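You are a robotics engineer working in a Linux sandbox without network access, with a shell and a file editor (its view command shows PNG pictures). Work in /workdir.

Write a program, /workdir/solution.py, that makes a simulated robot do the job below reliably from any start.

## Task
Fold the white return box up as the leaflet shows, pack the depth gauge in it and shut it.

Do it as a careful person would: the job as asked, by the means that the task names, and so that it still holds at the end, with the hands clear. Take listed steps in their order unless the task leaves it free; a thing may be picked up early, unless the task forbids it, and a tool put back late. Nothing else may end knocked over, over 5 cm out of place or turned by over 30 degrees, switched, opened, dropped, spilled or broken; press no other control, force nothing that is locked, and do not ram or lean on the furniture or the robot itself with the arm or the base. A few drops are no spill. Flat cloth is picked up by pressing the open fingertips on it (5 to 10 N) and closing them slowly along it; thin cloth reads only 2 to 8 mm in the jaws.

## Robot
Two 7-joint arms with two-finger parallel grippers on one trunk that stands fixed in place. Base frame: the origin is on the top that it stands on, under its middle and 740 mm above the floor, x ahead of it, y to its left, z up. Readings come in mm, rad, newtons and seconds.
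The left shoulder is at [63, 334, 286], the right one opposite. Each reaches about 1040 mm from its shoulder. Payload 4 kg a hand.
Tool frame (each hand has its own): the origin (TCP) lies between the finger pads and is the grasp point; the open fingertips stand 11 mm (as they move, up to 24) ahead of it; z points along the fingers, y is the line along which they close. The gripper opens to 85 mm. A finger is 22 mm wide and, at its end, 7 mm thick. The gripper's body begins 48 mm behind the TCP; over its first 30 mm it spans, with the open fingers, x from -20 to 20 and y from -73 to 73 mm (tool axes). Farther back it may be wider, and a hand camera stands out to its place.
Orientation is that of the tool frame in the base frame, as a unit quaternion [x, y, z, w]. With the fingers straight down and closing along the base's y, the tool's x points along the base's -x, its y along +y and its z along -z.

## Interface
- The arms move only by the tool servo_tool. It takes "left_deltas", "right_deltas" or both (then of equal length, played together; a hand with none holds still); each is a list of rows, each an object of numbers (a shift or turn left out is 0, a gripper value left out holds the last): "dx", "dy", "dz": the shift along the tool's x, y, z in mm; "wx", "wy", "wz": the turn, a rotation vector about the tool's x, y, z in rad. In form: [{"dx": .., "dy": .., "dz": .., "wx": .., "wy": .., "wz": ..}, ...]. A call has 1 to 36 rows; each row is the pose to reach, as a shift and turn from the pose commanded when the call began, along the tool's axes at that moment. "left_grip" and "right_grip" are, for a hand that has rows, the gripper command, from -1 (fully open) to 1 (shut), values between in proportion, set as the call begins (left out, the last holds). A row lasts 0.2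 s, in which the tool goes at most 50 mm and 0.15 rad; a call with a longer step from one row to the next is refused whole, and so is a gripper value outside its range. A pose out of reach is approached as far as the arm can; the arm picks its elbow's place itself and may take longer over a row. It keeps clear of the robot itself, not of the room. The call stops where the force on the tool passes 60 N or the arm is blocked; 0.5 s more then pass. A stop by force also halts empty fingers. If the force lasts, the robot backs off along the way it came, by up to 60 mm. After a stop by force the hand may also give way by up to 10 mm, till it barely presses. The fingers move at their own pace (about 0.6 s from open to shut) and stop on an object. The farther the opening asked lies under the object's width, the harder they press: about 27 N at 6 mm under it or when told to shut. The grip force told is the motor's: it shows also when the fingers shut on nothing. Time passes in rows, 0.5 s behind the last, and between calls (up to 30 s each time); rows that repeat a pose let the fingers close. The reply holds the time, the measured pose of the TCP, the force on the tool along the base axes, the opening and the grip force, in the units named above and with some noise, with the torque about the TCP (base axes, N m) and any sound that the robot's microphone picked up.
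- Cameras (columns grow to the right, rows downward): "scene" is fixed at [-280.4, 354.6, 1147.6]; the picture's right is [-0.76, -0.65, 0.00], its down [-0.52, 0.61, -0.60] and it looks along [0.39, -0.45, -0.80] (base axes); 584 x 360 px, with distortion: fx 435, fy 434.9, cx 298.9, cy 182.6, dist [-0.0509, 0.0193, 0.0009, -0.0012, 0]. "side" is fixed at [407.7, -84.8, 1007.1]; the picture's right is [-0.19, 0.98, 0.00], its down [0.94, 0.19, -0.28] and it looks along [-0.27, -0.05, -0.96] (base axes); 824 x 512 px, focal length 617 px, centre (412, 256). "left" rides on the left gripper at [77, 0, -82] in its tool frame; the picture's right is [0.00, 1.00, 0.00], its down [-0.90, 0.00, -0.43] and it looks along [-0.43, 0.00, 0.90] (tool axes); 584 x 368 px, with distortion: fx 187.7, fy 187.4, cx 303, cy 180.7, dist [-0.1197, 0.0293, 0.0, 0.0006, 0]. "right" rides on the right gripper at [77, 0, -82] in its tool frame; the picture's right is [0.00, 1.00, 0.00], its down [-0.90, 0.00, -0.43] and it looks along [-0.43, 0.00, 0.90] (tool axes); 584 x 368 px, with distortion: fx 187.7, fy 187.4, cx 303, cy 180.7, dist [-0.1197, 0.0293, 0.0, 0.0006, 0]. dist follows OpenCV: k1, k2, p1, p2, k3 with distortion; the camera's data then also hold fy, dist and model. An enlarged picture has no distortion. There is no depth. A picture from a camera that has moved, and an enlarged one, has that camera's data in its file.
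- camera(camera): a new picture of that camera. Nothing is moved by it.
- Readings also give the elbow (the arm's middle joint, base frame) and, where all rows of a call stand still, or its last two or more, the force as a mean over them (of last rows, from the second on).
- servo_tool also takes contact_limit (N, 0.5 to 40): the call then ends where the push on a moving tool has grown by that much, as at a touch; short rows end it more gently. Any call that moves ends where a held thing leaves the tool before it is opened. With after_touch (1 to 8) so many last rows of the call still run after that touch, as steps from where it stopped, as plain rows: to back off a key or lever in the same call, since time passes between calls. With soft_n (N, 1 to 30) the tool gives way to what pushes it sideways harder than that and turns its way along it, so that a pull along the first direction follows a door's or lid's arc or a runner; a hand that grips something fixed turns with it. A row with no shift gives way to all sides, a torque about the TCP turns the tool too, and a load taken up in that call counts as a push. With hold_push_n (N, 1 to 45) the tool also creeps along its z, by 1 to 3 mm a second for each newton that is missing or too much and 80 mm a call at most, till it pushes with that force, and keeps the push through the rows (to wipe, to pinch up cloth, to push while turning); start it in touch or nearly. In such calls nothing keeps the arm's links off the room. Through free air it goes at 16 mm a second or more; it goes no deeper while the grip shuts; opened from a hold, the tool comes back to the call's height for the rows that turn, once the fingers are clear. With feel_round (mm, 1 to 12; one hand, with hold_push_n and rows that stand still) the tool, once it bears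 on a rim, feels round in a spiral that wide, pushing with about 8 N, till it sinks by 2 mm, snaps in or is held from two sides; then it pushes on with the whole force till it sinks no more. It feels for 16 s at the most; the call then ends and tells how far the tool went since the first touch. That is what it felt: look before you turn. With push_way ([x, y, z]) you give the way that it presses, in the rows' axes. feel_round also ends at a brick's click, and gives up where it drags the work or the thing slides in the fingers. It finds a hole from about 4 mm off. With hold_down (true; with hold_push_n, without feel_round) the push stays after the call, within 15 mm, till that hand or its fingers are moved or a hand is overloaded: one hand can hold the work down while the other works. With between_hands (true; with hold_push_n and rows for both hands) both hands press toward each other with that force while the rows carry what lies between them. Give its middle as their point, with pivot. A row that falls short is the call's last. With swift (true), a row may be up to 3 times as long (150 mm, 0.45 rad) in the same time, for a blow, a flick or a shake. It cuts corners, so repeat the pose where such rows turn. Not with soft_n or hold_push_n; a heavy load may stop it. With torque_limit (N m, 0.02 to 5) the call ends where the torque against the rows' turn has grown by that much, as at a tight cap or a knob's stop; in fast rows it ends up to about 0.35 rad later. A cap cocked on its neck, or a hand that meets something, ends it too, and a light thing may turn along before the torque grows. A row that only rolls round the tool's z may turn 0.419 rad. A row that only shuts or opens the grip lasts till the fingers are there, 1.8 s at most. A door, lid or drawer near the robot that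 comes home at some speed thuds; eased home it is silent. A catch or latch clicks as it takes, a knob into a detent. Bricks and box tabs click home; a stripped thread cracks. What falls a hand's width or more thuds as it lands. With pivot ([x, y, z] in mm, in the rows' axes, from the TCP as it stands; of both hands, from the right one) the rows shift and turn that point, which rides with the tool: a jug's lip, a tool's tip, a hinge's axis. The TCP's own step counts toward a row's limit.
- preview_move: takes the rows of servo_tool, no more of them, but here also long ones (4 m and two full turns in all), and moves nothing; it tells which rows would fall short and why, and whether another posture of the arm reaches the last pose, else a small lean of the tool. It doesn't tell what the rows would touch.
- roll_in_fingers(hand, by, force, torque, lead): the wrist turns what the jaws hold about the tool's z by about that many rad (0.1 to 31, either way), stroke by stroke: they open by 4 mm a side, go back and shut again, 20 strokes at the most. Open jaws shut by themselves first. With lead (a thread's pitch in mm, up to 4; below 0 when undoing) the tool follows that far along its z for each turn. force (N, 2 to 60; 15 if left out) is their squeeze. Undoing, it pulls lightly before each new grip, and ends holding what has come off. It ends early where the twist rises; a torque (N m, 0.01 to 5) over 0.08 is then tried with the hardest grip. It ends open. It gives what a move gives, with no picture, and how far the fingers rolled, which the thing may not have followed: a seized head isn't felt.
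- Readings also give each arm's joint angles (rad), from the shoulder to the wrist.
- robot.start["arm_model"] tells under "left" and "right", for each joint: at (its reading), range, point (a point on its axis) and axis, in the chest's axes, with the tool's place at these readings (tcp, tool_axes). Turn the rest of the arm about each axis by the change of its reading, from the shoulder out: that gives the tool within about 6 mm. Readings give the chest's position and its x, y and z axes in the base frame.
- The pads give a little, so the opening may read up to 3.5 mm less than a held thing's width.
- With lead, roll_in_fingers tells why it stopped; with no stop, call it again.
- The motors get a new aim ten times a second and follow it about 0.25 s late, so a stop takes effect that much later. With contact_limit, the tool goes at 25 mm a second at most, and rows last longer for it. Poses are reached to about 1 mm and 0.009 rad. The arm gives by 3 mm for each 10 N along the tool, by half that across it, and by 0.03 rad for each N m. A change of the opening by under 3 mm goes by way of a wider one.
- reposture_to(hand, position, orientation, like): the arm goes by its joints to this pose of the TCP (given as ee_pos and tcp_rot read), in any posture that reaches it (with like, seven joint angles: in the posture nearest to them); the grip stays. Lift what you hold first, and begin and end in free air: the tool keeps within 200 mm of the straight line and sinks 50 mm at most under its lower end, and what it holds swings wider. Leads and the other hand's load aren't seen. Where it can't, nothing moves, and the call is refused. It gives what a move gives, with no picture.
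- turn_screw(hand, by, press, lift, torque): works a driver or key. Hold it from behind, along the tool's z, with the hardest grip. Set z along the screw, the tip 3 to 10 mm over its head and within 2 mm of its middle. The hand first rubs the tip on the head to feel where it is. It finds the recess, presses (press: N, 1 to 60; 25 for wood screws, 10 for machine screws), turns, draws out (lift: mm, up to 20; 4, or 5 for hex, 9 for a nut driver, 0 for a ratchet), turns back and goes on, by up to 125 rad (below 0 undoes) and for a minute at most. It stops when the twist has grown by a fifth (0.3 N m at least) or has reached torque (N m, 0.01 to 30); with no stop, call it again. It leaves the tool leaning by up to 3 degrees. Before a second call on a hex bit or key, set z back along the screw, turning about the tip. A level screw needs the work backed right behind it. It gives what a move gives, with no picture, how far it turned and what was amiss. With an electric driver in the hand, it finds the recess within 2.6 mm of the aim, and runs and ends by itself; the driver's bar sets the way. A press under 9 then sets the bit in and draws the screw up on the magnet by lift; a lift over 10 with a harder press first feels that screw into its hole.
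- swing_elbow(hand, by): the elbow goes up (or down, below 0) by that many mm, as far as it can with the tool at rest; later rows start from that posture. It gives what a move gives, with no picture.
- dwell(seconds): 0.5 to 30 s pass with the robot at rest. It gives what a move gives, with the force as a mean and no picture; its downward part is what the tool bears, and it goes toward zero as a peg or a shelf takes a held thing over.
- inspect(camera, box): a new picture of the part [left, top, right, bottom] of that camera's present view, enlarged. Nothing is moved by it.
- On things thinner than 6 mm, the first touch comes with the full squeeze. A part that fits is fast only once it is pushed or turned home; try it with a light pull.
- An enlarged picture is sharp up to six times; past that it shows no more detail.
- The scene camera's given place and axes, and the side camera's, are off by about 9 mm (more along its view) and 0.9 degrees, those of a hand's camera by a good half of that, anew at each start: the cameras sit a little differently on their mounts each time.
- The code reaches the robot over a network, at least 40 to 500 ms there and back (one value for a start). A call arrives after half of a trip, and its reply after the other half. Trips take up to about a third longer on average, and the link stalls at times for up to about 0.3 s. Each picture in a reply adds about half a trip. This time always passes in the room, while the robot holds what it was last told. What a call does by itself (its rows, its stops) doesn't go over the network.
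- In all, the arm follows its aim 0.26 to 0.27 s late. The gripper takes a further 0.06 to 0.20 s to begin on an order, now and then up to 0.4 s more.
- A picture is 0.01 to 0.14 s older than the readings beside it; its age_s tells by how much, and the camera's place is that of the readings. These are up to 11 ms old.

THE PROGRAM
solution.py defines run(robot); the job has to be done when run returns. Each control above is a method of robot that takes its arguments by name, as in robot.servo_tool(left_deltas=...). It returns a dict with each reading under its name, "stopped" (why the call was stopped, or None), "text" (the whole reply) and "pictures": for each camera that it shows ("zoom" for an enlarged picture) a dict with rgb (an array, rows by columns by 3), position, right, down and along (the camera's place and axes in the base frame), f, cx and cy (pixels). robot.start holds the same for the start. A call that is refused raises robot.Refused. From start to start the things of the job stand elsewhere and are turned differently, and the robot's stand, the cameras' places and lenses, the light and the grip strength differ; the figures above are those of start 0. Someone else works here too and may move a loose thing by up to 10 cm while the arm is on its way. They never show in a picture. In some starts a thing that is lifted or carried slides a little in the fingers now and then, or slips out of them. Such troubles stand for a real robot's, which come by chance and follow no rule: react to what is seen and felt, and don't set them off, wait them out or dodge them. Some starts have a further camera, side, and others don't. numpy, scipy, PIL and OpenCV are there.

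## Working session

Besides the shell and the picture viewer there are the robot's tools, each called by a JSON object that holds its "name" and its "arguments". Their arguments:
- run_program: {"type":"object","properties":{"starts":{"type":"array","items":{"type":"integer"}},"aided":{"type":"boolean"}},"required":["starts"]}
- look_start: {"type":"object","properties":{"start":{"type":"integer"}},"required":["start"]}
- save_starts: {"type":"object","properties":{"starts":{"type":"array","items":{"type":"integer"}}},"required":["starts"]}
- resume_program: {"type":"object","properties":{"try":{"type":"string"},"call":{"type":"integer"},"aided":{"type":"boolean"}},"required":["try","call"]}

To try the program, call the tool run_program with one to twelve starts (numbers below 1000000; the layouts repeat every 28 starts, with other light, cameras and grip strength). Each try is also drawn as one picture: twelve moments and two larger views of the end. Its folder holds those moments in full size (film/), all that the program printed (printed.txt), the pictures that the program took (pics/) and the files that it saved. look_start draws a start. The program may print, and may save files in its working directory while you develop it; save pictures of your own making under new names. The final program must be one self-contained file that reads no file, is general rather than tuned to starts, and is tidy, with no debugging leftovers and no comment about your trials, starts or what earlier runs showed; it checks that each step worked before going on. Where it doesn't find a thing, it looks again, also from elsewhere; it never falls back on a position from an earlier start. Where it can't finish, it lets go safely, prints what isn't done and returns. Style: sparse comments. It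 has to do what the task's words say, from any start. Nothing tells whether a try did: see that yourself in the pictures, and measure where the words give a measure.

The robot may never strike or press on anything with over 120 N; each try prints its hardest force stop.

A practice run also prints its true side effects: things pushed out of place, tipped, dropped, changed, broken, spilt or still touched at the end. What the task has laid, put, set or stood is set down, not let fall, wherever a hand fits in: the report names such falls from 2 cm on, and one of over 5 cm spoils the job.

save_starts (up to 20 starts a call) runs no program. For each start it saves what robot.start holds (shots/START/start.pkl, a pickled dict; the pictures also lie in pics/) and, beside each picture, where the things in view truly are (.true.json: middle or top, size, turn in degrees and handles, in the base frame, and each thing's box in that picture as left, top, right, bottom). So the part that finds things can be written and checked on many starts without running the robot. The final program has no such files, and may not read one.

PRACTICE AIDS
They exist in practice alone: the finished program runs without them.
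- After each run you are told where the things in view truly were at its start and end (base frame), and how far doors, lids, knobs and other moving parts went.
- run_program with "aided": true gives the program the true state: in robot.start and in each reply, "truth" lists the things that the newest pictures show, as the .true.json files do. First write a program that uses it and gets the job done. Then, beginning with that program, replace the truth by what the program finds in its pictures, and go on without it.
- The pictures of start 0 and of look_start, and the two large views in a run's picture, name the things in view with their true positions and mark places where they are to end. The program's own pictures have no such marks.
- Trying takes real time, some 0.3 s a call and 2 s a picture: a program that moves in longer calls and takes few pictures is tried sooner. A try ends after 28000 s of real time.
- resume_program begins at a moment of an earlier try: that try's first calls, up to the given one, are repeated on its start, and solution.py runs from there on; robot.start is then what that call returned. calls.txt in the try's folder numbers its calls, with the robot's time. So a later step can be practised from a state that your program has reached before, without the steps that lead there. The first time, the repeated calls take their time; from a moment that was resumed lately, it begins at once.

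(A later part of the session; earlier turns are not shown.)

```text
truly, at the end (base frame, mm): white return box middle [279.0, -12.0, 2.0], turned -170.0 degrees; depth gauge middle [277.0, -9.0, 13.0], turned -170.0 degrees; white return box inside top [279.0, -14.0, 3.0], turned -170.0 degrees; white return box lid middle [279.0, -17.0, 39.0], turned to 91.4 degrees (shut 90.0, open 0.0); white return box wall top middle [268.0, 45.0, 41.0], turned to 84.3 degrees (shut 90.0, open 0.0); white return box back wall middle [289.0, -73.0, 21.0], turned to 90.6 degrees (shut 90.0, open 0.0); white return box lid flap middle [269.0, 38.0, 21.0], turned to 89.0 degrees (shut 90.0, open 0.0); white return box inner wall middle [269.0, 42.0, 22.0], turned to 94.7 degrees (shut 90.0, open 0.0); white return box front wall middle [268.0, 49.0, 21.0], turned to 89.2 degrees (shut 90.0, open 0.0); white return box right lid wing middle [202.0, -28.0, 24.0], turned to 87.0 degrees (shut 90.0, open 0.0); white return box left lid wing middle [356.0, -1.0, 24.0], turned to 87.0 degrees (shut 90.0, open 0.0); white return box right back ear middle [230.0, -80.0, 21.0], turned to 90.0 degrees (shut 90.0, open 0.0); white return box left back ear middle [347.0, -59.0, 21.0], turned to 90.0 degrees (shut 90.0, open 0.0); white return box right side middle [198.0, -27.0, 21.0], turned to 89.1 degrees (shut 90.0, open 0.0); white return box left side middle [359.0, 2.0, 21.0], turned to 89.1 degrees (shut 90.0, open 0.0); white return box right front ear middle [212.0, 35.0, 21.0], turned to 89.5 degrees (shut 90.0, open 0.0)
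truly, parts that move: white return box left front ear turns from 90 (shut) to 0 (open) degrees: -0 at the start, -31.4 to 146.2 on the way, 89.5 at the end; white return box right front ear turns from 90 (shut) to 0 (open) degrees: -0 at the start, -65 to 152.4 on the way, 89.5 at the end; white return box inner wall turns from 90 (shut) to 0 (open) degrees: -0 at the start, -0 to 107.3 on the way, 94.7 at the end; white return box wall top turns from 90 (shut) to 0 (open) degrees: -0 at the start, -0 to 140.3 on the way, 84.3 at the end; white return box front wall turns from 90 (shut) to 0 (open) degrees: -0 at the start, -0 to 90.8 on the way, 89.2 at the end; white return box left side turns from 90 (shut) to 0 (open) degrees: 0 at the start, 0 to 147.8 on the way, 89.1 at the end; white return box right side turns from 90 (shut) to 0 (open) degrees: 0 at the start, 0 to 157.1 on the way, 89.1 at the end; white return box right back ear turns from 90 (shut) to 0 (open) degrees: 0 at the start, -65 to 150.1 on the way, 90 at the end
  gauge 240,88,228 -> 300,450,270
   stop row 7 (right hand): the force on the tool changed by as much as was asked; the  -1,0,-0 -1,-1,2 arrange slide
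right side: stopped in row 7 (right hand): the force on the tool changed by as much as was asked; the commanded pose now lies on the row's line, as far along as the tool got
0 RIGHT SIDE t149 239,-62,86 l1 r10
  L6   rs 84/83 
  > 279,-58,170 off 
1 LEFT SIDE t240 279,-58,170 l2 r23
  L11  [-1.3  1.6 -0. ] ls 85/80 
2 LEFT EARS t300 276,-56,170 r5 r25
  L14   lfe 82/80 lbe 82/82 
3 RIGHT EARS t360 277,-56,170 l2 r14
  L17   rfe 83/83 rbe 81/82 
4 TOP t406 276,-57,170 l1 r26
  L19n FAILED  
  L20   top 78/76 
5 FRONT WALL t468 275,-59,170 l1 r25
  L22n FAILED [-1.6 -1.2 -0. ] 
  L23   top 71/67 fro 42/43 
6 INNER WALL t512 275,-60,170 l1 r13
   heard click, click
  L26  [ 1.7 -0.5 -1. ] inn 95/99 top 94/80 fro 87/89 
7 LEFT WING t588 278,-60,169 r5 r22
  L29   lw 56/59 
8 RIGHT WING t639 270,-59,171 l0 r6
  L32   rw 55/58 
  > 280,-19,190 off 
9 FLAP t708 280,-19,190 r3 r23
  L37   fla 69/70 
10 LID OFF THE TABLE t755 281,-18,190 r5 r28
  L40   bac 25/25 
11 BACK WALL t790 280,-18,190 r5 r28
  L43   bac 48/47 lid 21/21 
12 DEPTH GAUGE t830 280,-19,190 l0 r30
  gauge 303,444,270 -> 278,-13,190
13 WINGS t875 280,-18,190 r3 r11
  L49   bac 89/89 rw 85/85 lid 54/55 lw 85/85 
14 FLAP AND LID t932 278,-14,190 r5 r28
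  L52  [1.6 1.5 0.1] bac 90/91 lid 91/91 fla 88/89 
The box is folded, packed and shut.
real 646 cpu 62 elbows 12 [70.6 38.3  1.6]

start 29: the program ran to its end; ended at 1029 s after 445 calls; force stops 0; side effects: none; picture: runs/078_start29/film.png
truly, at the start (base frame, mm): white return box middle [190.0, -22.0, 2.0], turned 69.0 degrees; depth gauge middle [229.0, 151.0, 10.0], turned -1.0 degrees; white return box inside top [189.0, -22.0, 3.0], turned 69.0 degrees; white return box inner wall middle [308.0, -68.0, 2.0], turned to 0.0 degrees (shut 90.0, open 0.0); white return box wall top middle [287.0, -60.0, 2.0], turned to -0.0 degrees (shut 90.0, open 0.0); white return box front wall middle [266.0, -52.0, 2.0], turned to -0.0 degrees (shut 90.0, open 0.0); white return box right front ear middle [304.0, 42.0, 2.0], turned to -0.0 degrees (shut 90.0, open 0.0); white return box left front ear middle [230.0, -146.0, 2.0], turned to -0.0 degrees (shut 90.0, open 0.0); white return box right side middle [227.0, 72.0, 2.0], turned to 0.0 degrees (shut 90.0, open 0.0); white return box left side middle [153.0, -116.0, 2.0], turned to 0.0 degrees (shut 90.0, open 0.0); white return box right back ear middle [152.0, 101.0, 2.0], turned to 0.0 degrees (shut 90.0, open 0.0)
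truly, at the end (base frame, mm): white return box middle [296.0, -36.0, 2.0], turned -169.0 degrees; depth gauge middle [296.0, -30.0, 13.0], turned 10.0 degrees; white return box inside top [296.0, -37.0, 3.0], turned -169.0 degrees; white return box lid middle [297.0, -40.0, 38.0], turned to 92.0 degrees (shut 90.0, open 0.0); white return box wall top middle [285.0, 22.0, 41.0], turned to 83.8 degrees (shut 90.0, open 0.0); white return box inner wall middle [286.0, 18.0, 22.0], turned to 95.1 degrees (shut 90.0, open 0.0); white return box lid flap middle [286.0, 15.0, 20.0], turned to 88.3 degrees (shut 90.0, open 0.0); white return box back wall middle [307.0, -96.0, 21.0], turned to 90.6 degrees (shut 90.0, open 0.0); white return box front wall middle [284.0, 25.0, 21.0], turned to 89.2 degrees (shut 90.0, open 0.0); white return box left lid wing middle [373.0, -24.0, 24.0], turned to 87.0 degrees (shut 90.0, open 0.0); white return box right lid wing middle [220.0, -53.0, 24.0], turned to 87.0 degrees (shut 90.0, open 0.0); white return box left side middle [376.0, -20.0, 21.0], turned to 89.3 degrees (shut 90.0, open 0.0); white return box left front ear middle [342.0, 32.0, 21.0], turned to 89.5 degrees (shut 90.0, open 0.0); white return box left back ear middle [365.0, -82.0, 21.0], turned to 90.0 degrees (shut 90.0, open 0.0); white return box right side middle [216.0, -51.0, 21.0], turned to 89.3 degrees (shut 90.0, open 0.0); white return box right back ear middle [248.0, -104.0, 21.0], turned to 90.0 degrees (shut 90.0, open 0.0)
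truly, parts that move: white return box inner wall turns from 90 (shut) to 0 (open) degrees: 0 at the start, 0 to 108.4 on the way, 95.1 at the end; white return box wall top turns from 90 (shut) to 0 (open) degrees: -0 at the start, -0.1 to 139.8 on the way, 83.8 at the end; white return box front wall turns from 90 (shut) to 0 (open) degrees: -0 at the start, -0.1 to 90.7 on the way, 89.2 at the end; white return box right front ear turns from 90 (shut) to 0 (open) degrees: -0 at the start, -71.1 to 153.4 on the way, 89.5 at the end; white return box left front ear turns from 90 (shut) to 0 (open) degrees: -0 at the start, -27.5 to 150.5 on the way, 89.5 at the end; white return box right side turns from 90 (shut) to 0 (open) degrees: 0 at the start, 0 to 158.8 on the way, 89.3 at the end; white return box left side turns from 90 (shut) to 0 (open) degrees: 0 at the start, 0 to 146.3 on the way, 89.3 at the end; white return box right back ear turns from 90 (shut) to 0 (open) degrees: 0 at the start, -71.1 to 149.7 on the way, 90 at the end
right side: the gauge has slid in the fingers and touches the table
  > 241,-77,112 off -79,-37,-68
  > 319,-54,162 off -1,-14,-18
0 RIGHT SIDE t188 319,-53,162 l2 r23
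  L8   rs 83/83 
1 LEFT SIDE t251 322,-54,162 l0 r25
  L11   ls 81/80 
2 LEFT EARS t310 320,-52,162 r3 r26
  L14   lfe 82/82 lbe 79/80 
3 RIGHT EARS t369 321,-52,162 l2 r21
  L17   rfe 82/84 rbe 80/82 
4 TOP t413 320,-51,162 l1 r27
  L20  [-2.4 -1.1  0.2] top 80/76 
5 FRONT WALL t478 319,-54,162 l1 r29
  L22n FAILED [-2.4 -1.8  0.2] 
  L23  [-1.8 -0.5  0.4] top 68/65 fro 44/46 
6 INNER WALL t524 318,-55,162 l4 r28
   heard click, click
  L26  [ 3.4 -1.4 -0.7] inn 96/97 top 82/82 fro 89/89 
7 LEFT WING t578 321,-56,161 r3 r25
  L29   lw 52/60 
8 RIGHT WING t632 317,-53,162 l0 r30
  L32   rw 75/61 
  > 299,-41,191 off 
9 FLAP t712 299,-41,191 r5 r28
  L37   fla 65/67 
10 LID OFF THE TABLE t761 300,-39,191 r5 r28
  L40   bac 25/25 
11 BACK WALL t798 299,-40,191 r5 r28
  L43   bac 46/47 lid 22/21 
12 DEPTH GAUGE t836 300,-41,191 l0 r30
depth gauge: the gauge has slid in the fingers and touches the table
12 DEPTH GAUGE t872 300,-41,191 l0 r30
  gauge 276,100,30 -> 298,-37,-349
13 WINGS t919 299,-42,191 r3 r28
  L50   rw 85/84 bac 89/89 lid 52/52 lw 85/84 
14 FLAP AND LID t979 296,-35,191 r5 r28
  L53   bac 90/91 lid 91/92 fla 88/88 
The box is folded, packed and shut.
real 704 cpu 55 elbows 12 [85.2 37.1  1.8]

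start 43: the program ran to its end; ended at 1478 s after 663 calls; force stops 0; side effects: none; picture: runs/078_start43/film.png
truly, at the start (base frame, mm): white return box middle [88.0, -169.0, 2.0], turned 177.0 degrees; depth gauge middle [59.0, 173.0, 10.0], turned 70.0 degrees; white return box inside top [88.0, -170.0, 3.0], turned 177.0 degrees
truly, at the end (base frame, mm): white return box middle [159.0, -60.0, 2.0], turned 9.0 degrees; depth gauge middle [159.0, -64.0, 13.0], turned 8.0 degrees; white return box inside top [159.0, -59.0, 3.0], turned 9.0 degrees; white return box lid middle [158.0, -56.0, 38.0], turned to 92.3 degrees (shut 90.0, open 0.0); white return box wall top middle [168.0, -118.0, 41.0], turned to 87.5 degrees (shut 90.0, open 0.0); white return box inner wall middle [168.0, -114.0, 22.0], turned to 91.4 degrees (shut 90.0, open 0.0); white return box back wall middle [149.0, 0.0, 21.0], turned to 90.6 degrees (shut 90.0, open 0.0); white return box lid flap middle [167.0, -111.0, 20.0], turned to 88.0 degrees (shut 90.0, open 0.0); white return box front wall middle [169.0, -121.0, 21.0], turned to 89.2 degrees (shut 90.0, open 0.0); white return box right lid wing middle [235.0, -45.0, 23.0], turned to 87.1 degrees (shut 90.0, open 0.0); white return box left lid wing middle [82.0, -70.0, 23.0], turned to 87.0 degrees (shut 90.0, open 0.0); white return box right side middle [240.0, -47.0, 21.0], turned to 89.7 degrees (shut 90.0, open 0.0); white return box right back ear middle [208.0, 7.0, 21.0], turned to 90.0 degrees (shut 90.0, open 0.0); white return box left back ear middle [91.0, -12.0, 21.0], turned to 90.0 degrees (shut 90.0, open 0.0); white return box left side middle [78.0, -73.0, 21.0], turned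 to 89.3 degrees (shut 90.0, open 0.0); white return box left front ear middle [111.0, -127.0, 21.0], turned to 89.5 degrees (shut 90.0, open 0.0)
truly, parts that move: white return box left side turns from 90 (shut) to 0 (open) degrees: 0 at the start, 0 to 149 on the way, 89.3 at the end; white return box left back ear turns from 90 (shut) to 0 (open) degrees: 0 at the start, -36 to 148.4 on the way, 90 at the end; white return box left front ear turns from 90 (shut) to 0 (open) degrees: -0 at the start, -36.1 to 149.4 on the way, 89.5 at the end; white return box left lid wing turns from 90 (shut) to 0 (open) degrees: 0 at the start, 0 to 108.8 on the way, 87 at the end; white return box back wall turns from 90 (shut) to 0 (open) degrees: -0 at the start, -0.3 to 90.7 on the way, 90.6 at the end; white return box right side turns from 90 (shut) to 0 (open) degrees: 0 at the start, -0.2 to 158.5 on the way, 89.7 at the end; white return box front wall turns from 90 (shut) to 0 (open) degrees: -0 at the start, -0 to 90.7 on the way, 89.2 at the end; white return box right back ear turns from 90 (shut) to 0 (open) degrees: 0 at the start, -70.4 to 146.5 on the way, 90 at the end
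0 LEFT SIDE t51 89,-168,-183 l2 r12
  L3   ls 79/80 
  > 202,-43,-260 off 
1 RIGHT SIDE t117 202,-43,-260 l1 r5
  L8   rs 83/83 
  gauge 61,173,70 -> 150,-600,-90
  > 142,-157,-360 off 
2 RIGHT EARS t250 142,-157,-360 l2 r10
  L14   rbe 80/80 rfe 80/80 
  > 163,2,-270 off 
  > 143,158,-180 off 
3 LEFT EARS t390 143,158,-180 r4 r11
  L21   lbe 80/81 lfe 80/81 
  > 101,177,-261 off 
  > 81,158,-270 off 
4 TOP t504 81,158,-270 r4 r17
  L28  [-1.1 -1.7 -0.4] top 79/74 
5 FRONT WALL t551 77,157,-270 r4 r16
  L31   fro 44/43 top 70/67 
  > 120,136,-280 off 
6 INNER WALL t624 120,136,-280 r7 r16
   heard click, click
  L36  [1.6 2.4 1. ] fro 89/89 top 95/81 inn 96/98 
  > 156,18,-191 off 
  > 161,-1,-200 off 
7 LEFT WING t731 161,-1,-200 l0 r8
  L43   lw 55/58 
  > 139,101,-79 off 
  > 164,21,9 off 
  > 160,-3,20 off 
8 RIGHT WING t851 160,-3,20 r3 r3
  L52   rw 50/60 
  > 81,180,100 off 
9 FLAP t931 81,180,100 l0 r14
  L57   fla 74/65 
  > 160,41,40 off 
  > 163,79,-30 off 
10 LID OFF THE TABLE t1032 163,79,-30 l3 r15
  L64   bac 23/24 
  > 141,157,-80 off 
11 BACK WALL t1108 141,157,-80 r3 r20
  L69  [-3.   0.5 -0.5] bac 47/47 lid 20/22 
12 DEPTH GAUGE t1155 139,159,-80 r0 r13
   stop row 9 (right hand): the held thing left the tool 0,0,0 -1,1,-0 carry_gauge bear
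depth gauge: stopped in row 9 (right hand): the held thing left the tool; the commanded pose is now the measured one
12 DEPTH GAUGE t1206 142,156,-81 r2 r12
   stop row 7 (right hand): the held thing left the tool -1,-1,-0 -0,1,0 carry_gauge bear
depth gauge: stopped in row 7 (right hand): the held thing left the tool; the commanded pose is now the measured one
  gauge 151,-4,90 -> 150,-600,-90
  > 144,157,-50 off 
12 DEPTH GAUGE t1288 144,157,-50 r0 r27
  gauge 153,-594,270 -> 139,155,310
  > 162,-60,9 off 
13 WINGS t1359 162,-60,9 r2 r-9
  L83   lw 85/86 bac 92/90 lid 56/59 rw 85/87 
14 FLAP AND LID t1418 160,-65,9 l1 r-13
  L86  [-2.2 -0.1  0.3] bac 93/91 lid 91/92 fla 88/88 
The box is folded, packed and shut.
real 959 cpu 82 elbows 19 [107.1  36.9   1.9]

start 53: the program ran to its end; ended at 1399 s after 654 calls; force stops 0; side effects: none; picture: runs/078_start53/film.png
truly, at the start (base frame, mm): white return box middle [182.0, -85.0, 2.0], turned 111.0 degrees; depth gauge middle [187.0, 115.0, 10.0], turned 28.0 degrees; white return box inside top [180.0, -86.0, 3.0], turned 111.0 degrees; white return box inner wall middle [300.0, -39.0, 2.0], turned to -0.0 degrees (shut 90.0, open 0.0); white return box right front ear middle [222.0, 39.0, 2.0], turned to -0.0 degrees (shut 90.0, open 0.0); white return box wall top middle [279.0, -47.0, 2.0], turned to -0.0 degrees (shut 90.0, open 0.0); white return box left front ear middle [295.0, -149.0, 2.0], turned to -0.0 degrees (shut 90.0, open 0.0); white return box front wall middle [257.0, -56.0, 2.0], turned to -0.0 degrees (shut 90.0, open 0.0); white return box left side middle [219.0, -180.0, 2.0], turned to 0.0 degrees (shut 90.0, open 0.0); white return box right side middle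 [145.0, 9.0, 2.0], turned to 0.0 degrees (shut 90.0, open 0.0); white return box left back ear middle [144.0, -209.0, 2.0], turned to 0.0 degrees (shut 90.0, open 0.0)
truly, at the end (base frame, mm): white return box middle [238.0, 39.0, 2.0], turned -19.0 degrees; depth gauge middle [241.0, 39.0, 13.0], turned 160.0 degrees; white return box inside top [238.0, 40.0, 3.0], turned -19.0 degrees; white return box lid middle [239.0, 43.0, 38.0], turned to 92.0 degrees (shut 90.0, open 0.0); white return box wall top middle [218.0, -16.0, 41.0], turned to 84.3 degrees (shut 90.0, open 0.0); white return box inner wall middle [219.0, -13.0, 22.0], turned to 94.6 degrees (shut 90.0, open 0.0); white return box lid flap middle [220.0, -10.0, 20.0], turned to 88.3 degrees (shut 90.0, open 0.0); white return box back wall middle [258.0, 97.0, 21.0], turned to 90.6 degrees (shut 90.0, open 0.0); white return box front wall middle [217.0, -20.0, 21.0], turned to 89.2 degrees (shut 90.0, open 0.0); white return box left lid wing middle [165.0, 67.0, 24.0], turned to 87.1 degrees (shut 90.0, open 0.0); white return box right lid wing middle [312.0, 15.0, 24.0], turned to 87.1 degrees (shut 90.0, open 0.0); white return box left side middle [161.0, 66.0, 21.0], turned to 89.7 degrees (shut 90.0, open 0.0); white return box left back ear middle [201.0, 113.0, 21.0], turned to 90.0 degrees (shut 90.0, open 0.0); white return box left front ear middle [164.0, 3.0, 21.0], turned to 89.5 degrees (shut 90.0, open 0.0); white return box right side middle [314.0, 12.0, 21.0], turned to 89.8 degrees (shut 90.0, open 0.0); white return box right back ear middle [313.0, 74.0, 21.0], turned to 90.0 degrees (shut 90.0, open 0.0)
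truly, parts that move: white return box inner wall turns from 90 (shut) to 0 (open) degrees: -0 at the start, -0 to 111 on the way, 94.6 at the end; white return box right front ear turns from 90 (shut) to 0 (open) degrees: -0 at the start, -68.4 to 148.8 on the way, 89.5 at the end; white return box wall top turns from 90 (shut) to 0 (open) degrees: -0 at the start, -0 to 139.6 on the way, 84.3 at the end; white return box left front ear turns from 90 (shut) to 0 (open) degrees: -0 at the start, -73.7 to 152.9 on the way, 89.5 at the end; white return box front wall turns from 90 (shut) to 0 (open) degrees: -0 at the start, -0.1 to 90.7 on the way, 89.2 at the end; white return box left side turns from 90 (shut) to 0 (open) degrees: 0 at the start, 0 to 159.4 on the way, 89.7 at the end; white return box right side turns from 90 (shut) to 0 (open) degrees: 0 at the start, -0.1 to 158.1 on the way, 89.8 at the end; white return box left back ear turns from 90 (shut) to 0 (open) degrees: 0 at the start, -73.6 to 151.1 on the way, 90 at the end
  gauge 188,104,24 -> 200,-550,-90
  > 210,-57,118 off -10,-17,-12
   elbow r 99 -> 80 1.2s
  > 213,-50,122 off -7,-10,-8
   elbow r 89 -> 82 1.0s
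  > 214,-49,123 off -6,-9,-7
  > 215,-47,124 off -5,-7,-6
0 RIGHT SIDE t225 215,-47,124 l0 r8
  L12   rs 83/82 
  > 199,-78,130 off 
1 LEFT SIDE t312 199,-78,130 r3 r18
  L17   ls 82/83 
  > 242,-61,90 off 
2 RIGHT EARS t384 242,-61,90 l1 r11
  L22   rfe 82/81 rbe 81/82 
  > 163,138,180 off 
  > 143,160,180 off 
3 LEFT EARS t496 143,160,180 r4 r12
  L29   lfe 81/83 lbe 81/82 
  > 162,143,260 off 
  > 241,319,350 off 
  > 222,400,370 off 
4 TOP t622 222,400,370 r3 r19
  L37n FAILED  
  L38   top 77/75 
5 FRONT WALL t665 221,402,370 r3 r21
  L40n FAILED  
  L41   top 73/70 fro 41/43 
  > 242,259,350 off 
  > 222,240,350 off 
6 INNER WALL t762 222,240,350 r8 r28
   heard click, click
  L48  [ 2.5 -2.4  0.4] inn 96/98 top 82/80 fro 91/89 
  > 155,159,239 off 
  > 122,161,220 off 
7 LEFT WING t863 122,161,220 l0 r27
  L55   lw 58/62 
8 RIGHT WING t904 121,160,220 l2 r10
  L58   rw 59/59 
  > 222,99,190 off 
9 FLAP t993 222,99,190 r5 r20
  L63   fla 65/67 
  > 183,-102,210 off 
10 LID OFF THE TABLE t1063 183,-102,210 r5 r20
  L68   bac 24/24 
  > 138,-157,279 off 
11 BACK WALL t1129 138,-157,279 l2 r29
  L73   bac 48/47 lid 21/21 
  > 139,-117,290 off 
  > 183,-61,320 off 
12 DEPTH GAUGE t1228 183,-61,320 r0 r30
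  gauge 203,-547,270 -> 181,-65,500
  > 240,41,341 off 
13 WINGS t1305 240,41,341 l0 r3
  L85   bac 91/90 lw 85/87 rw 85/87 lid 56/57 
14 FLAP AND LID t1353 237,37,340 l1 r-3
  L88  [ 1.8 -1.6 -0.3] bac 92/91 lid 91/92 fla 88/88 
The box is folded, packed and shut.
real 918 cpu 84 elbows 17 [74.4 39.1  1.4]

start 50: the program ran to its end; ended at 1787 s after 851 calls; force stops 0; side effects: none; picture: runs/078_start50/film.png
truly, at the start (base frame, mm): white return box middle [93.0, -181.0, 2.0], turned 158.0 degrees; depth gauge middle [150.0, 147.0, 10.0], turned -38.0 degrees; white return box inside top [93.0, -183.0, 3.0], turned 158.0 degrees
truly, at the end (base frame, mm): white return box middle [228.0, 78.0, 2.0], turned -29.0 degrees; depth gauge middle [215.0, 54.0, 13.0], turned 151.0 degrees; white return box inside top [229.0, 79.0, 3.0], turned -29.0 degrees; white return box lid flap middle [196.0, 20.0, 45.0], turned to -7.2 degrees (shut 90.0, open 0.0); white return box lid middle [230.0, 82.0, 42.0], turned to 88.8 degrees (shut 90.0, open 0.0); white return box wall top middle [200.0, 27.0, 40.0], turned to 94.1 degrees (shut 90.0, open 0.0); white return box front wall middle [198.0, 24.0, 21.0], turned to 89.3 degrees (shut 90.0, open 0.0); white return box inner wall middle [201.0, 30.0, 21.0], turned to 85.1 degrees (shut 90.0, open 0.0); white return box back wall middle [258.0, 132.0, 21.0], turned to 90.1 degrees (shut 90.0, open 0.0); white return box left front ear middle [149.0, 54.0, 21.0], turned to 89.5 degrees (shut 90.0, open 0.0); white return box right lid wing middle [297.0, 42.0, 27.0], turned to 87.1 degrees (shut 90.0, open 0.0); white return box left lid wing middle [161.0, 117.0, 27.0], turned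 to 87.1 degrees (shut 90.0, open 0.0); white return box right front ear middle [250.0, -1.0, 21.0], turned to 89.5 degrees (shut 90.0, open 0.0); white return box right back ear middle [308.0, 100.0, 21.0], turned to 89.6 degrees (shut 90.0, open 0.0); white return box left back ear middle [204.0, 158.0, 21.0], turned to 89.6 degrees (shut 90.0, open 0.0); white return box right side middle [299.0, 38.0, 21.0], turned to 89.7 degrees (shut 90.0, open 0.0)
truly, parts that move: white return box left front ear turns from 90 (shut) to 0 (open) degrees: -0 at the start, -74.6 to 151.5 on the way, 89.5 at the end; white return box left side turns from 90 (shut) to 0 (open) degrees: 0 at the start, 0 to 159.6 on the way, 89.7 at the end; white return box left back ear turns from 90 (shut) to 0 (open) degrees: 0 at the start, -74.6 to 150.9 on the way, 89.6 at the end; white return box front wall turns from 90 (shut) to 0 (open) degrees: -0 at the start, -0.1 to 90.9 on the way, 89.3 at the end; white return box wall top turns from 90 (shut) to 0 (open) degrees: -0 at the start, -0.2 to 141.4 on the way, 94.1 at the end; white return box inner wall turns from 90 (shut) to 0 (open) degrees: 0 at the start, -0.3 to 110.9 on the way, 85.1 at the end; white return box left lid wing turns from 90 (shut) to 0 (open) degrees: 0 at the start, 0 to 115.7 on the way, 87.1 at the end; white return box right front ear turns from 90 (shut) to 0 (open) degrees: -0 at the start, -72.2 to 150 on the way, 89.5 at the end
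2 
  > 203,60,250 off 
  > 142,-160,360 off 
3 RIGHT EARS t576 142,-160,360 l2 r12
  L35  [ 1.5 -0.5  0.2] rfe 79/82 rbe 79/82 
  > 162,62,360 off 
  > 226,280,350 off 6,-0,-0
  > 244,379,360 off 
  > 224,399,370 off 
4 TOP t724 224,399,370 r3 r20
  L45n FAILED  
  L46   top 64/76 
5 FRONT WALL t768 223,400,370 r3 r22
  L48n FAILED  
  L49   fro 42/44 top 70/69 
  > 242,281,350 off 
6 INNER WALL t836 242,281,350 r8 r13
   heard click, click
  L54  [ 3.8 -0.9  0.2] fro 88/89 top 82/82 inn 96/97 
  > 156,159,239 off 
  > 122,164,220 off 
7 LEFT WING t936 122,164,220 l0 r24
  L61   lw 59/61 
8 RIGHT WING t977 121,163,220 l2 r10
  L64   rw 58/60 
  > 225,160,179 off 
9 FLAP t1067 225,160,179 r5 r24
  L69   fla 68/68 
  > 201,-61,210 off 
  > 200,-81,220 off 
10 LID OFF THE TABLE t1156 200,-81,220 r5 r21
  L76   bac 23/24 
  > 179,-138,280 off 
11 BACK WALL t1220 179,-138,280 l2 r28
  L81   bac 49/47 lid 19/21 
  > 183,-63,321 off 
12 DEPTH GAUGE t1289 183,-63,321 r0 r30
  gauge 200,-597,270 -> 180,-67,501
  > 240,43,340 off 
13 WINGS t1370 240,43,340 l0 r2
  L91   lw 62/61 bac 49/50 lid 31/31 rw 84/60 
  L92   rw 84/60 
  L93   rw 84/60 
  > 238,40,340 off 
13 WINGS t1445 238,40,340 l0 r0
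  L94   rw 84/60 
  L95n   rw 84/60 
  L96   lw 85/86 bac 89/89 lid 54/55 rw 85/87 
  L98  [ 3.2  0.3 -0.7] rbe 82/106 
  > 244,96,332 off 24,36,2
  L100  [8.3 1.1 0.6] fla 69/-18 
  > 222,66,331 off 2,6,1
13 WINGS t1539 222,66,331 l0 r-1
  L101  [ 5.3  6.2 -0.2] fla 69/-18 
  L102n   fla 69/-28 
  L103  [ -6.1 -16.1  -0.4] lw 85/87 bac 58/87 lid 64/93 rw 85/87 fla 69/-19 
  L104  [ -5.7 -14.6  -0.4] bac 59/87 lid 64/93 fla 69/-19 
  L105  [ -8.1 -15.4   0.2] bac 58/87 lid 64/91 fla 69/-3 
  > 221,60,330 off 
13 WINGS t1616 221,60,330 l0 r-0
  L106 FAILED [ -8.1 -15.4   0.2] bac 58/87 lid 64/91 fla 69/-3 
  L107 FAILED [ -8.1 -15.4   0.2] bac 58/87 lid 64/91 fla 69/-3 
  L108  [ -7.7 -15.7  -0.1] bac 58/87 lid 64/91 fla 69/-3 
  L109n FAILED [ -7.7 -15.7  -0.1] bac 58/91 lid 64/85 fla 69/39 
  L110   lw 85/87 bac 90/90 lid 52/85 rw 85/87 fla 69/8 
14 FLAP AND LID t1683 229,78,331 l2 r1
  L111 FAILED  lid 52/85 fla 69/8 
  L112 FAILED  lid 52/85 fla 69/8 
  L113   lid 52/85 fla 69/8 
  L114n   lid 65/85 fla 69/8 
  L115  [ 1.2 -2.2  0.1] bac 89/90 lid 85/88 fla 15/-7 
14 FLAP AND LID t1764 229,76,331 l2 r2
  L116  [ 1.1 -2.3  0.2] fla 15/-7 
  L117  [ 1.1 -1.8  0.3] bac 90/90 lid 85/89 fla 14/-7 
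The box is folded, packed and shut.
real 1159 cpu 123 elbows 17 [85.8 39.1  1.6]

start 31: the program ran to its end; ended at 1152 s after 535 calls; force stops 0; side effects: none; picture: runs/078_start31/film.png
truly, at the start (base frame, mm): white return box middle [154.0, -41.0, 2.0], turned -177.0 degrees; depth gauge middle [156.0, 148.0, 10.0], turned 3.0 degrees; white return box inside top [154.0, -42.0, 3.0], turned -177.0 degrees; white return box left back ear middle [258.0, -117.0, 2.0], turned to 0.0 degrees (shut 90.0, open 0.0); white return box left lid wing middle [252.0, -196.0, 2.0], turned to 0.0 degrees (shut 90.0, open 0.0); white return box left side middle [255.0, -36.0, 2.0], turned to 0.0 degrees (shut 90.0, open 0.0); white return box left front ear middle [251.0, 46.0, 2.0], turned to -0.0 degrees (shut 90.0, open 0.0); white return box back wall middle [157.0, -122.0, 2.0], turned to -0.0 degrees (shut 90.0, open 0.0); white return box lid middle [161.0, -198.0, 2.0], turned to -0.0 degrees (shut 90.0, open 0.0); white return box lid flap middle [164.0, -269.0, 2.0], turned to 0.0 degrees (shut 90.0, open 0.0); white return box front wall middle [150.0, 41.0, 2.0], turned to -0.0 degrees (shut 90.0, open 0.0); white return box wall top middle [149.0, 63.0, 2.0], turned to -0.0 degrees (shut 90.0, open 0.0); white return box inner wall middle [148.0, 86.0, 2.0], turned to 0.0 degrees (shut 90.0, open 0.0)
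truly, at the end (base frame, mm): white return box middle [253.0, 35.0, 2.0], turned -20.0 degrees; depth gauge middle [253.0, 31.0, 13.0], turned -21.0 degrees; white return box inside top [254.0, 37.0, 3.0], turned -20.0 degrees; white return box lid middle [255.0, 39.0, 38.0], turned to 91.5 degrees (shut 90.0, open 0.0); white return box wall top middle [233.0, -20.0, 41.0], turned to 84.4 degrees (shut 90.0, open 0.0); white return box back wall middle [275.0, 93.0, 21.0], turned to 90.6 degrees (shut 90.0, open 0.0); white return box lid flap middle [235.0, -13.0, 21.0], turned to 88.9 degrees (shut 90.0, open 0.0); white return box inner wall middle [234.0, -16.0, 22.0], turned to 94.5 degrees (shut 90.0, open 0.0); white return box front wall middle [231.0, -23.0, 21.0], turned to 89.2 degrees (shut 90.0, open 0.0); white return box left lid wing middle [181.0, 65.0, 24.0], turned to 87.0 degrees (shut 90.0, open 0.0); white return box right side middle [330.0, 7.0, 21.0], turned to 89.3 degrees (shut 90.0, open 0.0); white return box left back ear middle [218.0, 110.0, 21.0], turned to 90.0 degrees (shut 90.0, open 0.0); white return box left side middle [176.0, 64.0, 21.0], turned to 89.2 degrees (shut 90.0, open 0.0); white return box right front ear middle [287.0, -40.0, 21.0], turned to 89.5 degrees (shut 90.0, open 0.0); white return box left front ear middle [179.0, 1.0, 21.0], turned to 89.5 degrees (shut 90.0, open 0.0); leaflet middle [-182.0, -82.0, 133.0], turned 83.0 degrees
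truly, parts that move: white return box left back ear turns from 90 (shut) to 0 (open) degrees: 0 at the start, -74.1 to 150 on the way, 90 at the end; white return box left lid wing turns from 90 (shut) to 0 (open) degrees: 0 at the start, 0 to 116.5 on the way, 87 at the end; white return box left side turns from 90 (shut) to 0 (open) degrees: 0 at the start, 0 to 159.5 on the way, 89.2 at the end; white return box left front ear turns from 90 (shut) to 0 (open) degrees: -0 at the start, -74.2 to 149.2 on the way, 89.5 at the end; white return box back wall turns from 90 (shut) to 0 (open) degrees: -0 at the start, -0.2 to 90.7 on the way, 90.6 at the end; white return box lid turns from 90 (shut) to 0 (open) degrees: -0 at the start, -0.3 to 91.5 on the way, 91.5 at the end; white return box lid flap turns from 90 (shut) to 0 (open) degrees: 0 at the start, 0 to 125.8 on the way, 88.9 at the end; white return box front wall turns from 90 (shut) to 0 (open) degrees: -0 at the start, -0.1 to 90.8 on the way, 89.2 at the end
  gauge 148,140,0 -> 250,-550,-90
  > 217,-36,-200 off -3,4,10
  > 221,-39,-206 off 
  > 235,-48,-209 off -5,12,11
  > 235,-63,-219 off 
0 LEFT SIDE t236 237,-62,-219 r3 r26
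  L12   ls 84/83 
1 RIGHT SIDE t290 236,-62,-218 l0 r10
  L15   rs 82/82 
  > 261,102,-159 off 
2 LEFT EARS t365 261,102,-159 l1 r17
  L20   lbe 82/82 lfe 82/81 
3 RIGHT EARS t407 260,102,-159 r4 r14
  L23  [-2.2  1.2 -0. ] rfe 82/82 rbe 80/83 
  > 261,-120,-180 off 
4 TOP t485 261,-120,-180 l1 r29
  L28   top 77/76 
5 FRONT WALL t530 260,-123,-180 l1 r29
  L30n FAILED [-2.2 -1.7  0.3] 
  L31  [-2.   1.1  0.2] top 70/68 fro 43/44 
6 INNER WALL t569 259,-123,-180 l1 r25
   heard click, click
  L34   inn 96/97 top 82/82 fro 89/89 
  > 138,-61,-89 off 
7 LEFT WING t659 138,-61,-89 l1 r23
  L39   lw 59/62 
8 RIGHT WING t698 138,-64,-89 r3 r23
  L42   rw 61/61 
9 FLAP t734 136,-63,-89 l2 r18
  L45   fla 68/67 
  > 200,137,-60 off 
  > 241,181,-40 off 
10 LID OFF THE TABLE t856 241,181,-40 l3 r22
  L52   bac 24/23 
11 BACK WALL t895 241,182,-40 l1 r22
  L55   bac 47/47 lid 21/21 
12 DEPTH GAUGE t931 242,181,-40 r0 r21
  gauge 253,-544,270 -> 239,178,320
  > 260,41,-20 off 
13 WINGS t1008 260,41,-20 l0 r17
  L63   lw 63/62 bac 49/49 lid 32/31 rw 64/61 
13 WINGS t1057 256,37,-20 l0 r10
  L66   lw 85/85 bac 88/88 lid 55/57 rw 85/86 
14 FLAP AND LID t1109 253,35,-21 l1 r5
  L69  [ 1.8 -0.8 -0.4] bac 90/91 lid 91/92 fla 88/89 
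The box is folded, packed and shut.
real 752 cpu 77 elbows 13 [86.  34.1  1.7]

start 34: the program ran to its end; ended at 1046 s after 516 calls; force stops 0; side effects: none; picture: runs/078_start34/film.png
truly, at the start (base frame, mm): white return box middle [269.0, -367.0, 2.0], turned -42.0 degrees; depth gauge middle [458.0, -470.0, 10.0], turned -96.0 degrees; white return box inside top [270.0, -366.0, 3.0], turned -42.0 degrees; leaflet middle [589.0, -150.0, 133.0], turned -39.0 degrees; white return box right side middle [344.0, -435.0, 2.0], turned to 0.0 degrees (shut 90.0, open 0.0); white return box right front ear middle [289.0, -496.0, 2.0], turned to -0.0 degrees (shut 90.0, open 0.0); white return box right back ear middle [398.0, -374.0, 2.0], turned to 0.0 degrees (shut 90.0, open 0.0); white return box lid flap middle [421.0, -196.0, 2.0], turned to 0.0 degrees (shut 90.0, open 0.0); white return box right lid wing middle [443.0, -309.0, 2.0], turned to 0.0 degrees (shut 90.0, open 0.0); white return box lid middle [373.0, -250.0, 2.0], turned to -0.0 degrees (shut 90.0, open 0.0); white return box front wall middle [215.0, -428.0, 2.0], turned to -0.0 degrees (shut 90.0, open 0.0); white return box back wall middle [323.0, -307.0, 2.0], turned to -0.0 degrees (shut 90.0, open 0.0); white return box left lid wing middle [307.0, -188.0, 2.0], turned to 0.0 degrees (shut 90.0, open 0.0); white return box wall top middle [200.0, -445.0, 2.0], turned to -0.0 degrees (shut 90.0, open 0.0); white return box inner wall middle [185.0, -462.0, 2.0], turned to 0.0 degrees (shut 90.0, open 0.0)
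truly, at the end (base frame, mm): white return box middle [358.0, -415.0, 2.0], turned 141.0 degrees; depth gauge middle [363.0, -410.0, 13.0], turned -39.0 degrees; white return box inside top [357.0, -416.0, 3.0], turned 141.0 degrees; white return box lid middle [355.0, -418.0, 38.0], turned to 92.3 degrees (shut 90.0, open 0.0); white return box wall top middle [396.0, -369.0, 41.0], turned to 90.3 degrees (shut 90.0, open 0.0); white return box inner wall middle [393.0, -372.0, 21.0], turned to 88.7 degrees (shut 90.0, open 0.0); white return box lid flap middle [391.0, -375.0, 20.0], turned to 88.0 degrees (shut 90.0, open 0.0); white return box back wall middle [319.0, -462.0, 21.0], turned to 90.6 degrees (shut 90.0, open 0.0); white return box front wall middle [398.0, -367.0, 21.0], turned to 89.2 degrees (shut 90.0, open 0.0); white return box left lid wing middle [417.0, -466.0, 23.0], turned to 87.1 degrees (shut 90.0, open 0.0); white return box right lid wing middle [297.0, -367.0, 23.0], turned to 87.1 degrees (shut 90.0, open 0.0); white return box left side middle [421.0, -466.0, 21.0], turned to 89.7 degrees (shut 90.0, open 0.0); white return box left back ear middle [367.0, -497.0, 21.0], turned to 90.0 degrees (shut 90.0, open 0.0); white return box left front ear middle [440.0, -406.0, 21.0], turned to 89.5 degrees (shut 90.0, open 0.0); white return box right side middle [295.0, -363.0, 21.0], turned to 89.3 degrees (shut 90.0, open 0.0); white return box right back ear middle [275.0, -422.0, 21.0], turned to 90.0 degrees (shut 90.0, open 0.0)
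truly, parts that move: white return box right side turns from 90 (shut) to 0 (open) degrees: 0 at the start, 0 to 149.7 on the way, 89.3 at the end; white return box right front ear turns from 90 (shut) to 0 (open) degrees: -0 at the start, -38.9 to 145.7 on the way, 89.5 at the end; white return box right back ear turns from 90 (shut) to 0 (open) degrees: 0 at the start, -38.8 to 149.2 on the way, 90 at the end; white return box lid flap turns from 90 (shut) to 0 (open) degrees: 0 at the start, 0 to 123.4 on the way, 88 at the end; white return box right lid wing turns from 90 (shut) to 0 (open) degrees: 0 at the start, 0 to 114.1 on the way, 87.1 at the end; white return box lid turns from 90 (shut) to 0 (open) degrees: -0 at the start, -0.5 to 92.3 on the way, 92.3 at the end; white return box front wall turns from 90 (shut) to 0 (open) degrees: -0 at the start, -0 to 90.7 on the way, 89.2 at the end; white return box back wall turns from 90 (shut) to 0 (open) degrees: -0 at the start, -0.2 to 90.7 on the way, 90.6 at the end
0 RIGHT SIDE t53 269,-368,-42 r5 r18
  L3   rs 81/80 
  gauge 456,-470,270 -> 250,0,270
  > 420,-398,70 off 
1 LEFT SIDE t174 420,-398,70 r4 r29
  L9   ls 82/82 
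2 LEFT EARS t220 420,-394,70 r4 r22
  L12   lbe 82/84 lfe 82/82 
  > 341,-422,-30 off 
3 RIGHT EARS t297 341,-422,-30 r5 r21
  L17   rfe 80/79 rbe 80/81 
4 TOP t343 340,-417,-30 r4 r25
  L20   top 66/74 
5 FRONT WALL t401 341,-415,-30 r4 r25
  L21  [ 3.9 -0.1 -0.2] 
  L23   fro 42/43 top 68/66 
6 INNER WALL t445 341,-412,-30 r7 r16
  L26   fro 48/47 top 73/57 inn 33/49 
6 INNER WALL t500 341,-409,-30 r7 r16
   heard click, click
  L29  [ 1.3 -2.5  0.4] fro 88/89 top 82/82 inn 96/97 
7 LEFT WING t550 342,-408,-30 l2 r18
  L32   lw 58/61 
8 RIGHT WING t604 346,-410,-29 r3 r17
  L35  [-1.1 -1.5  0.3] rw 52/61 
  > 323,-383,-70 off 
  > 321,-323,-100 off 
9 FLAP t696 321,-323,-100 r5 r22
  L42   fla 70/66 
  > 362,-404,-220 off 
10 LID OFF THE TABLE t780 362,-404,-220 r4 r17
  L47   bac 22/24 
11 BACK WALL t813 362,-402,-220 r4 r29
  L50   bac 47/47 lid 20/21 
12 DEPTH GAUGE t850 363,-404,-220 r2 r26
  gauge 253,3,270 -> 365,-401,320
13 WINGS t900 361,-406,-219 r2 r8
  L56   rw 85/86 bac 93/90 lid 59/61 lw 85/87 
14 FLAP AND LID t959 366,-404,-220 r4 r25
flap and lid: the flap stands on the wall
  L59   fla 65/93 bac 90/90 lid 76/75 
14 FLAP AND LID t1008 362,-410,-220 r4 r24
  L60   fla 65/93 
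  L61n   fla 65/93 
  L62   fla 88/88 bac 91/91 lid 91/92 
The box is folded, packed and shut.
real 698 cpu 55 elbows 17 [70.  31.7  1.6]

start 39: the program ran to its end; ended at 1274 s after 624 calls; force stops 3, the hardest at 60 N; side effects: none; picture: runs/078_start39/film.png
truly, at the start (base frame, mm): white return box middle [240.0, -339.0, 2.0], turned -57.0 degrees; depth gauge middle [477.0, -412.0, 10.0], turned 79.0 degrees; white return box inside top [242.0, -338.0, 3.0], turned -57.0 degrees; leaflet middle [531.0, -110.0, 133.0], turned -44.0 degrees; white return box right side middle [296.0, -423.0, 2.0], turned to 0.0 degrees (shut 90.0, open 0.0); white return box right front ear middle [227.0, -468.0, 2.0], turned to -0.0 degrees (shut 90.0, open 0.0); white return box right back ear middle [363.0, -378.0, 2.0], turned to 0.0 degrees (shut 90.0, open 0.0); white return box front wall middle [172.0, -383.0, 2.0], turned to -0.0 degrees (shut 90.0, open 0.0); white return box right lid wing middle [424.0, -327.0, 2.0], turned to 0.0 degrees (shut 90.0, open 0.0); white return box wall top middle [153.0, -396.0, 2.0], turned to -0.0 degrees (shut 90.0, open 0.0); white return box back wall middle [308.0, -294.0, 2.0], turned to -0.0 degrees (shut 90.0, open 0.0); white return box inner wall middle [134.0, -408.0, 2.0], turned to 0.0 degrees (shut 90.0, open 0.0); white return box lid flap middle [431.0, -212.0, 2.0], turned to 0.0 degrees (shut 90.0, open 0.0); white return box lid middle [371.0, -252.0, 2.0], turned to -0.0 degrees (shut 90.0, open 0.0); white return box left side middle [184.0, -254.0, 2.0], turned to 0.0 degrees (shut 90.0, open 0.0); white return box left lid wing middle [323.0, -174.0, 2.0], turned to 0.0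 degrees (shut 90.0, open 0.0)
truly, at the end (base frame, mm): white return box middle [345.0, -270.0, 2.0], turned 71.0 degrees; depth gauge middle [369.0, -279.0, 13.0], turned 71.0 degrees; white return box inside top [343.0, -269.0, 3.0], turned 71.0 degrees; white return box lid flap middle [392.0, -287.0, 77.0], turned to 57.7 degrees (shut 90.0, open 0.0); white return box left lid wing middle [313.0, -341.0, 51.0], turned to 86.6 degrees (shut 90.0, open 0.0); white return box left front ear middle [381.0, -344.0, 21.0], turned to 89.5 degrees (shut 90.0, open 0.0); white return box lid middle [331.0, -265.0, 63.0], turned to 73.0 degrees (shut 90.0, open 0.0); white return box left side middle [317.0, -347.0, 21.0], turned to 89.3 degrees (shut 90.0, open 0.0); white return box wall top middle [400.0, -289.0, 41.0], turned to 87.4 degrees (shut 90.0, open 0.0); leaflet middle [536.0, -104.0, 133.0], turned -46.0 degrees; white return box inner wall middle [396.0, -288.0, 22.0], turned to 91.5 degrees (shut 90.0, open 0.0); white return box front wall middle [403.0, -290.0, 21.0], turned to 89.2 degrees (shut 90.0, open 0.0); white return box right lid wing middle [365.0, -194.0, 51.0], turned to 86.0 degrees (shut 90.0, open 0.0); white return box left back ear middle [270.0, -307.0, 21.0], turned to 88.9 degrees (shut 90.0, open 0.0); white return box right side middle [372.0, -193.0, 21.0], turned to 88.7 degrees (shut 90.0, open 0.0); white return box right back ear middle [309.0, -194.0, 21.0], turned to 88.9 degrees (shut 90.0, open 0.0)
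truly, parts that move: white return box right side turns from 90 (shut) to 0 (open) degrees: 0 at the start, 0 to 151.9 on the way, 88.7 at the end; white return box right front ear turns from 90 (shut) to 0 (open) degrees: -0 at the start, -47 to 150 on the way, 89.5 at the end; white return box right back ear turns from 90 (shut) to 0 (open) degrees: 0 at the start, -47 to 149.6 on the way, 88.9 at the end; white return box front wall turns from 90 (shut) to 0 (open) degrees: -0 at the start, -0 to 90.8 on the way, 89.2 at the end; white return box right lid wing turns from 90 (shut) to 0 (open) degrees: 0 at the start, 0 to 111.4 on the way, 86 at the end; white return box wall top turns from 90 (shut) to 0 (open) degrees: -0 at the start, -0 to 141 on the way, 87.4 at the end; white return box back wall turns from 90 (shut) to 0 (open) degrees: -0 at the start, -0.2 to 90.7 on the way, 83.5 at the end; white return box inner wall turns from 90 (shut) to 0 (open) degrees: 0 at the start, 0 to 109.8 on the way, 91.5 at the end
e tool passed its limit at 60 N (the readings are from after the stop); the commanded pose is now the measured one
  > 224,-349,-154 off -16,-9,6
  > 338,-327,-211 off -2,13,9
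0 LEFT SIDE t210 338,-327,-211 r5 r28
  L14   ls 81/80 
1 RIGHT SIDE t260 337,-325,-211 l2 r17
  L17  [1.6 1.6 0.1] rs 81/81 
2 LEFT EARS t302 339,-326,-210 r5 r28
  L20   lbe 78/81 lfe 82/81 
  > 304,-337,-90 off 
  > 280,-382,-60 off 
  > 322,-420,-40 off 
3 RIGHT EARS t420 322,-420,-40 r5 r25
  L29   rfe 81/82 rbe 80/81 
4 TOP t465 321,-418,-40 r4 r14
  L32  [-0.2  2.4  0.1] top 79/76 
5 FRONT WALL t523 321,-413,-40 r4 r8
  L35   fro 45/45 top 68/65 
6 INNER WALL t566 321,-411,-40 r7 r13
   heard click, click
  L38   fro 89/89 top 95/82 inn 96/97 
7 LEFT WING t624 323,-403,-39 l0 r12
  L41   lw 56/60 
8 RIGHT WING t678 325,-406,-39 r3 r11
  L44   rw 56/59 
  > 300,-381,-90 off 
  > 299,-360,-100 off 
  > 302,-295,-130 off 
9 FLAP t790 302,-295,-130 r3 r29
  L53   fla 70/66 
10 LID OFF THE TABLE t838 299,-294,-130 r5 r28
  L56   bac 23/23 
11 BACK WALL t870 300,-294,-129 r5 r28
  L59   bac 46/47 lid 22/22 
  > 300,-300,-250 off 
  > 320,-239,-280 off 
12 DEPTH GAUGE t968 320,-239,-280 r0 r30
  gauge 603,-597,90 -> 325,-239,81
13 WINGS t1009 320,-239,-280 l1 r10
  L69   rw 85/85 bac 91/90 lid 53/53 lw 85/87 
13 WINGS t1064 326,-238,-279 l1 r11
  L71n FAILED [ 3.  -0.1  0.6] rw 85/59 bac 91/48 lid 53/30 lw 85/61 
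  L72   rw 62/59 bac 48/48 lid 29/30 lw 63/61 
  > 381,-279,-290 off 
13 WINGS t1147 381,-279,-290 l1 r22
  L77  [0.5 1.7 0.3] rw 85/86 bac 89/87 lid 56/57 lw 85/87 
  L79  [  90.  -150.5   64.9] 
  > 435,-60,-224 off 55,-20,-4
  L80  [  69.7 -130.6   64.9] 
  > 415,-41,-224 off 75,-141,-4
  L81  [  71.  -131.5   64.9] 
   stop row 4 (left hand): the force on the tool passed its limit at 60 N (the readings 1,-1,1 1,-0,0 slide lower
wings: stopped in row 4 (left hand): the force on the tool passed its limit at 60 N (the readings are from after the stop); the commanded pose is now the measured one
  L82  [  71.6 -131.7   64.8] 
  L83  [  71.5 -131.6   64.7] lid 54/73 
   stop row 5 (left hand): the force on the tool passed its limit at 60 N (the readings 0,1,0 -0,-0,0 slide lower
wings: stopped in row 5 (left hand): the force on the tool passed its limit at 60 N (the readings are from after the stop); the commanded pose is now the measured one
  L84  [  80.4 -123.2   63. ] lid 53/73 
Stopped: dev abort. Not done: wings, flap and lid.
real 841 cpu 74 elbows 12 [76.2 32.2  1.6]
```

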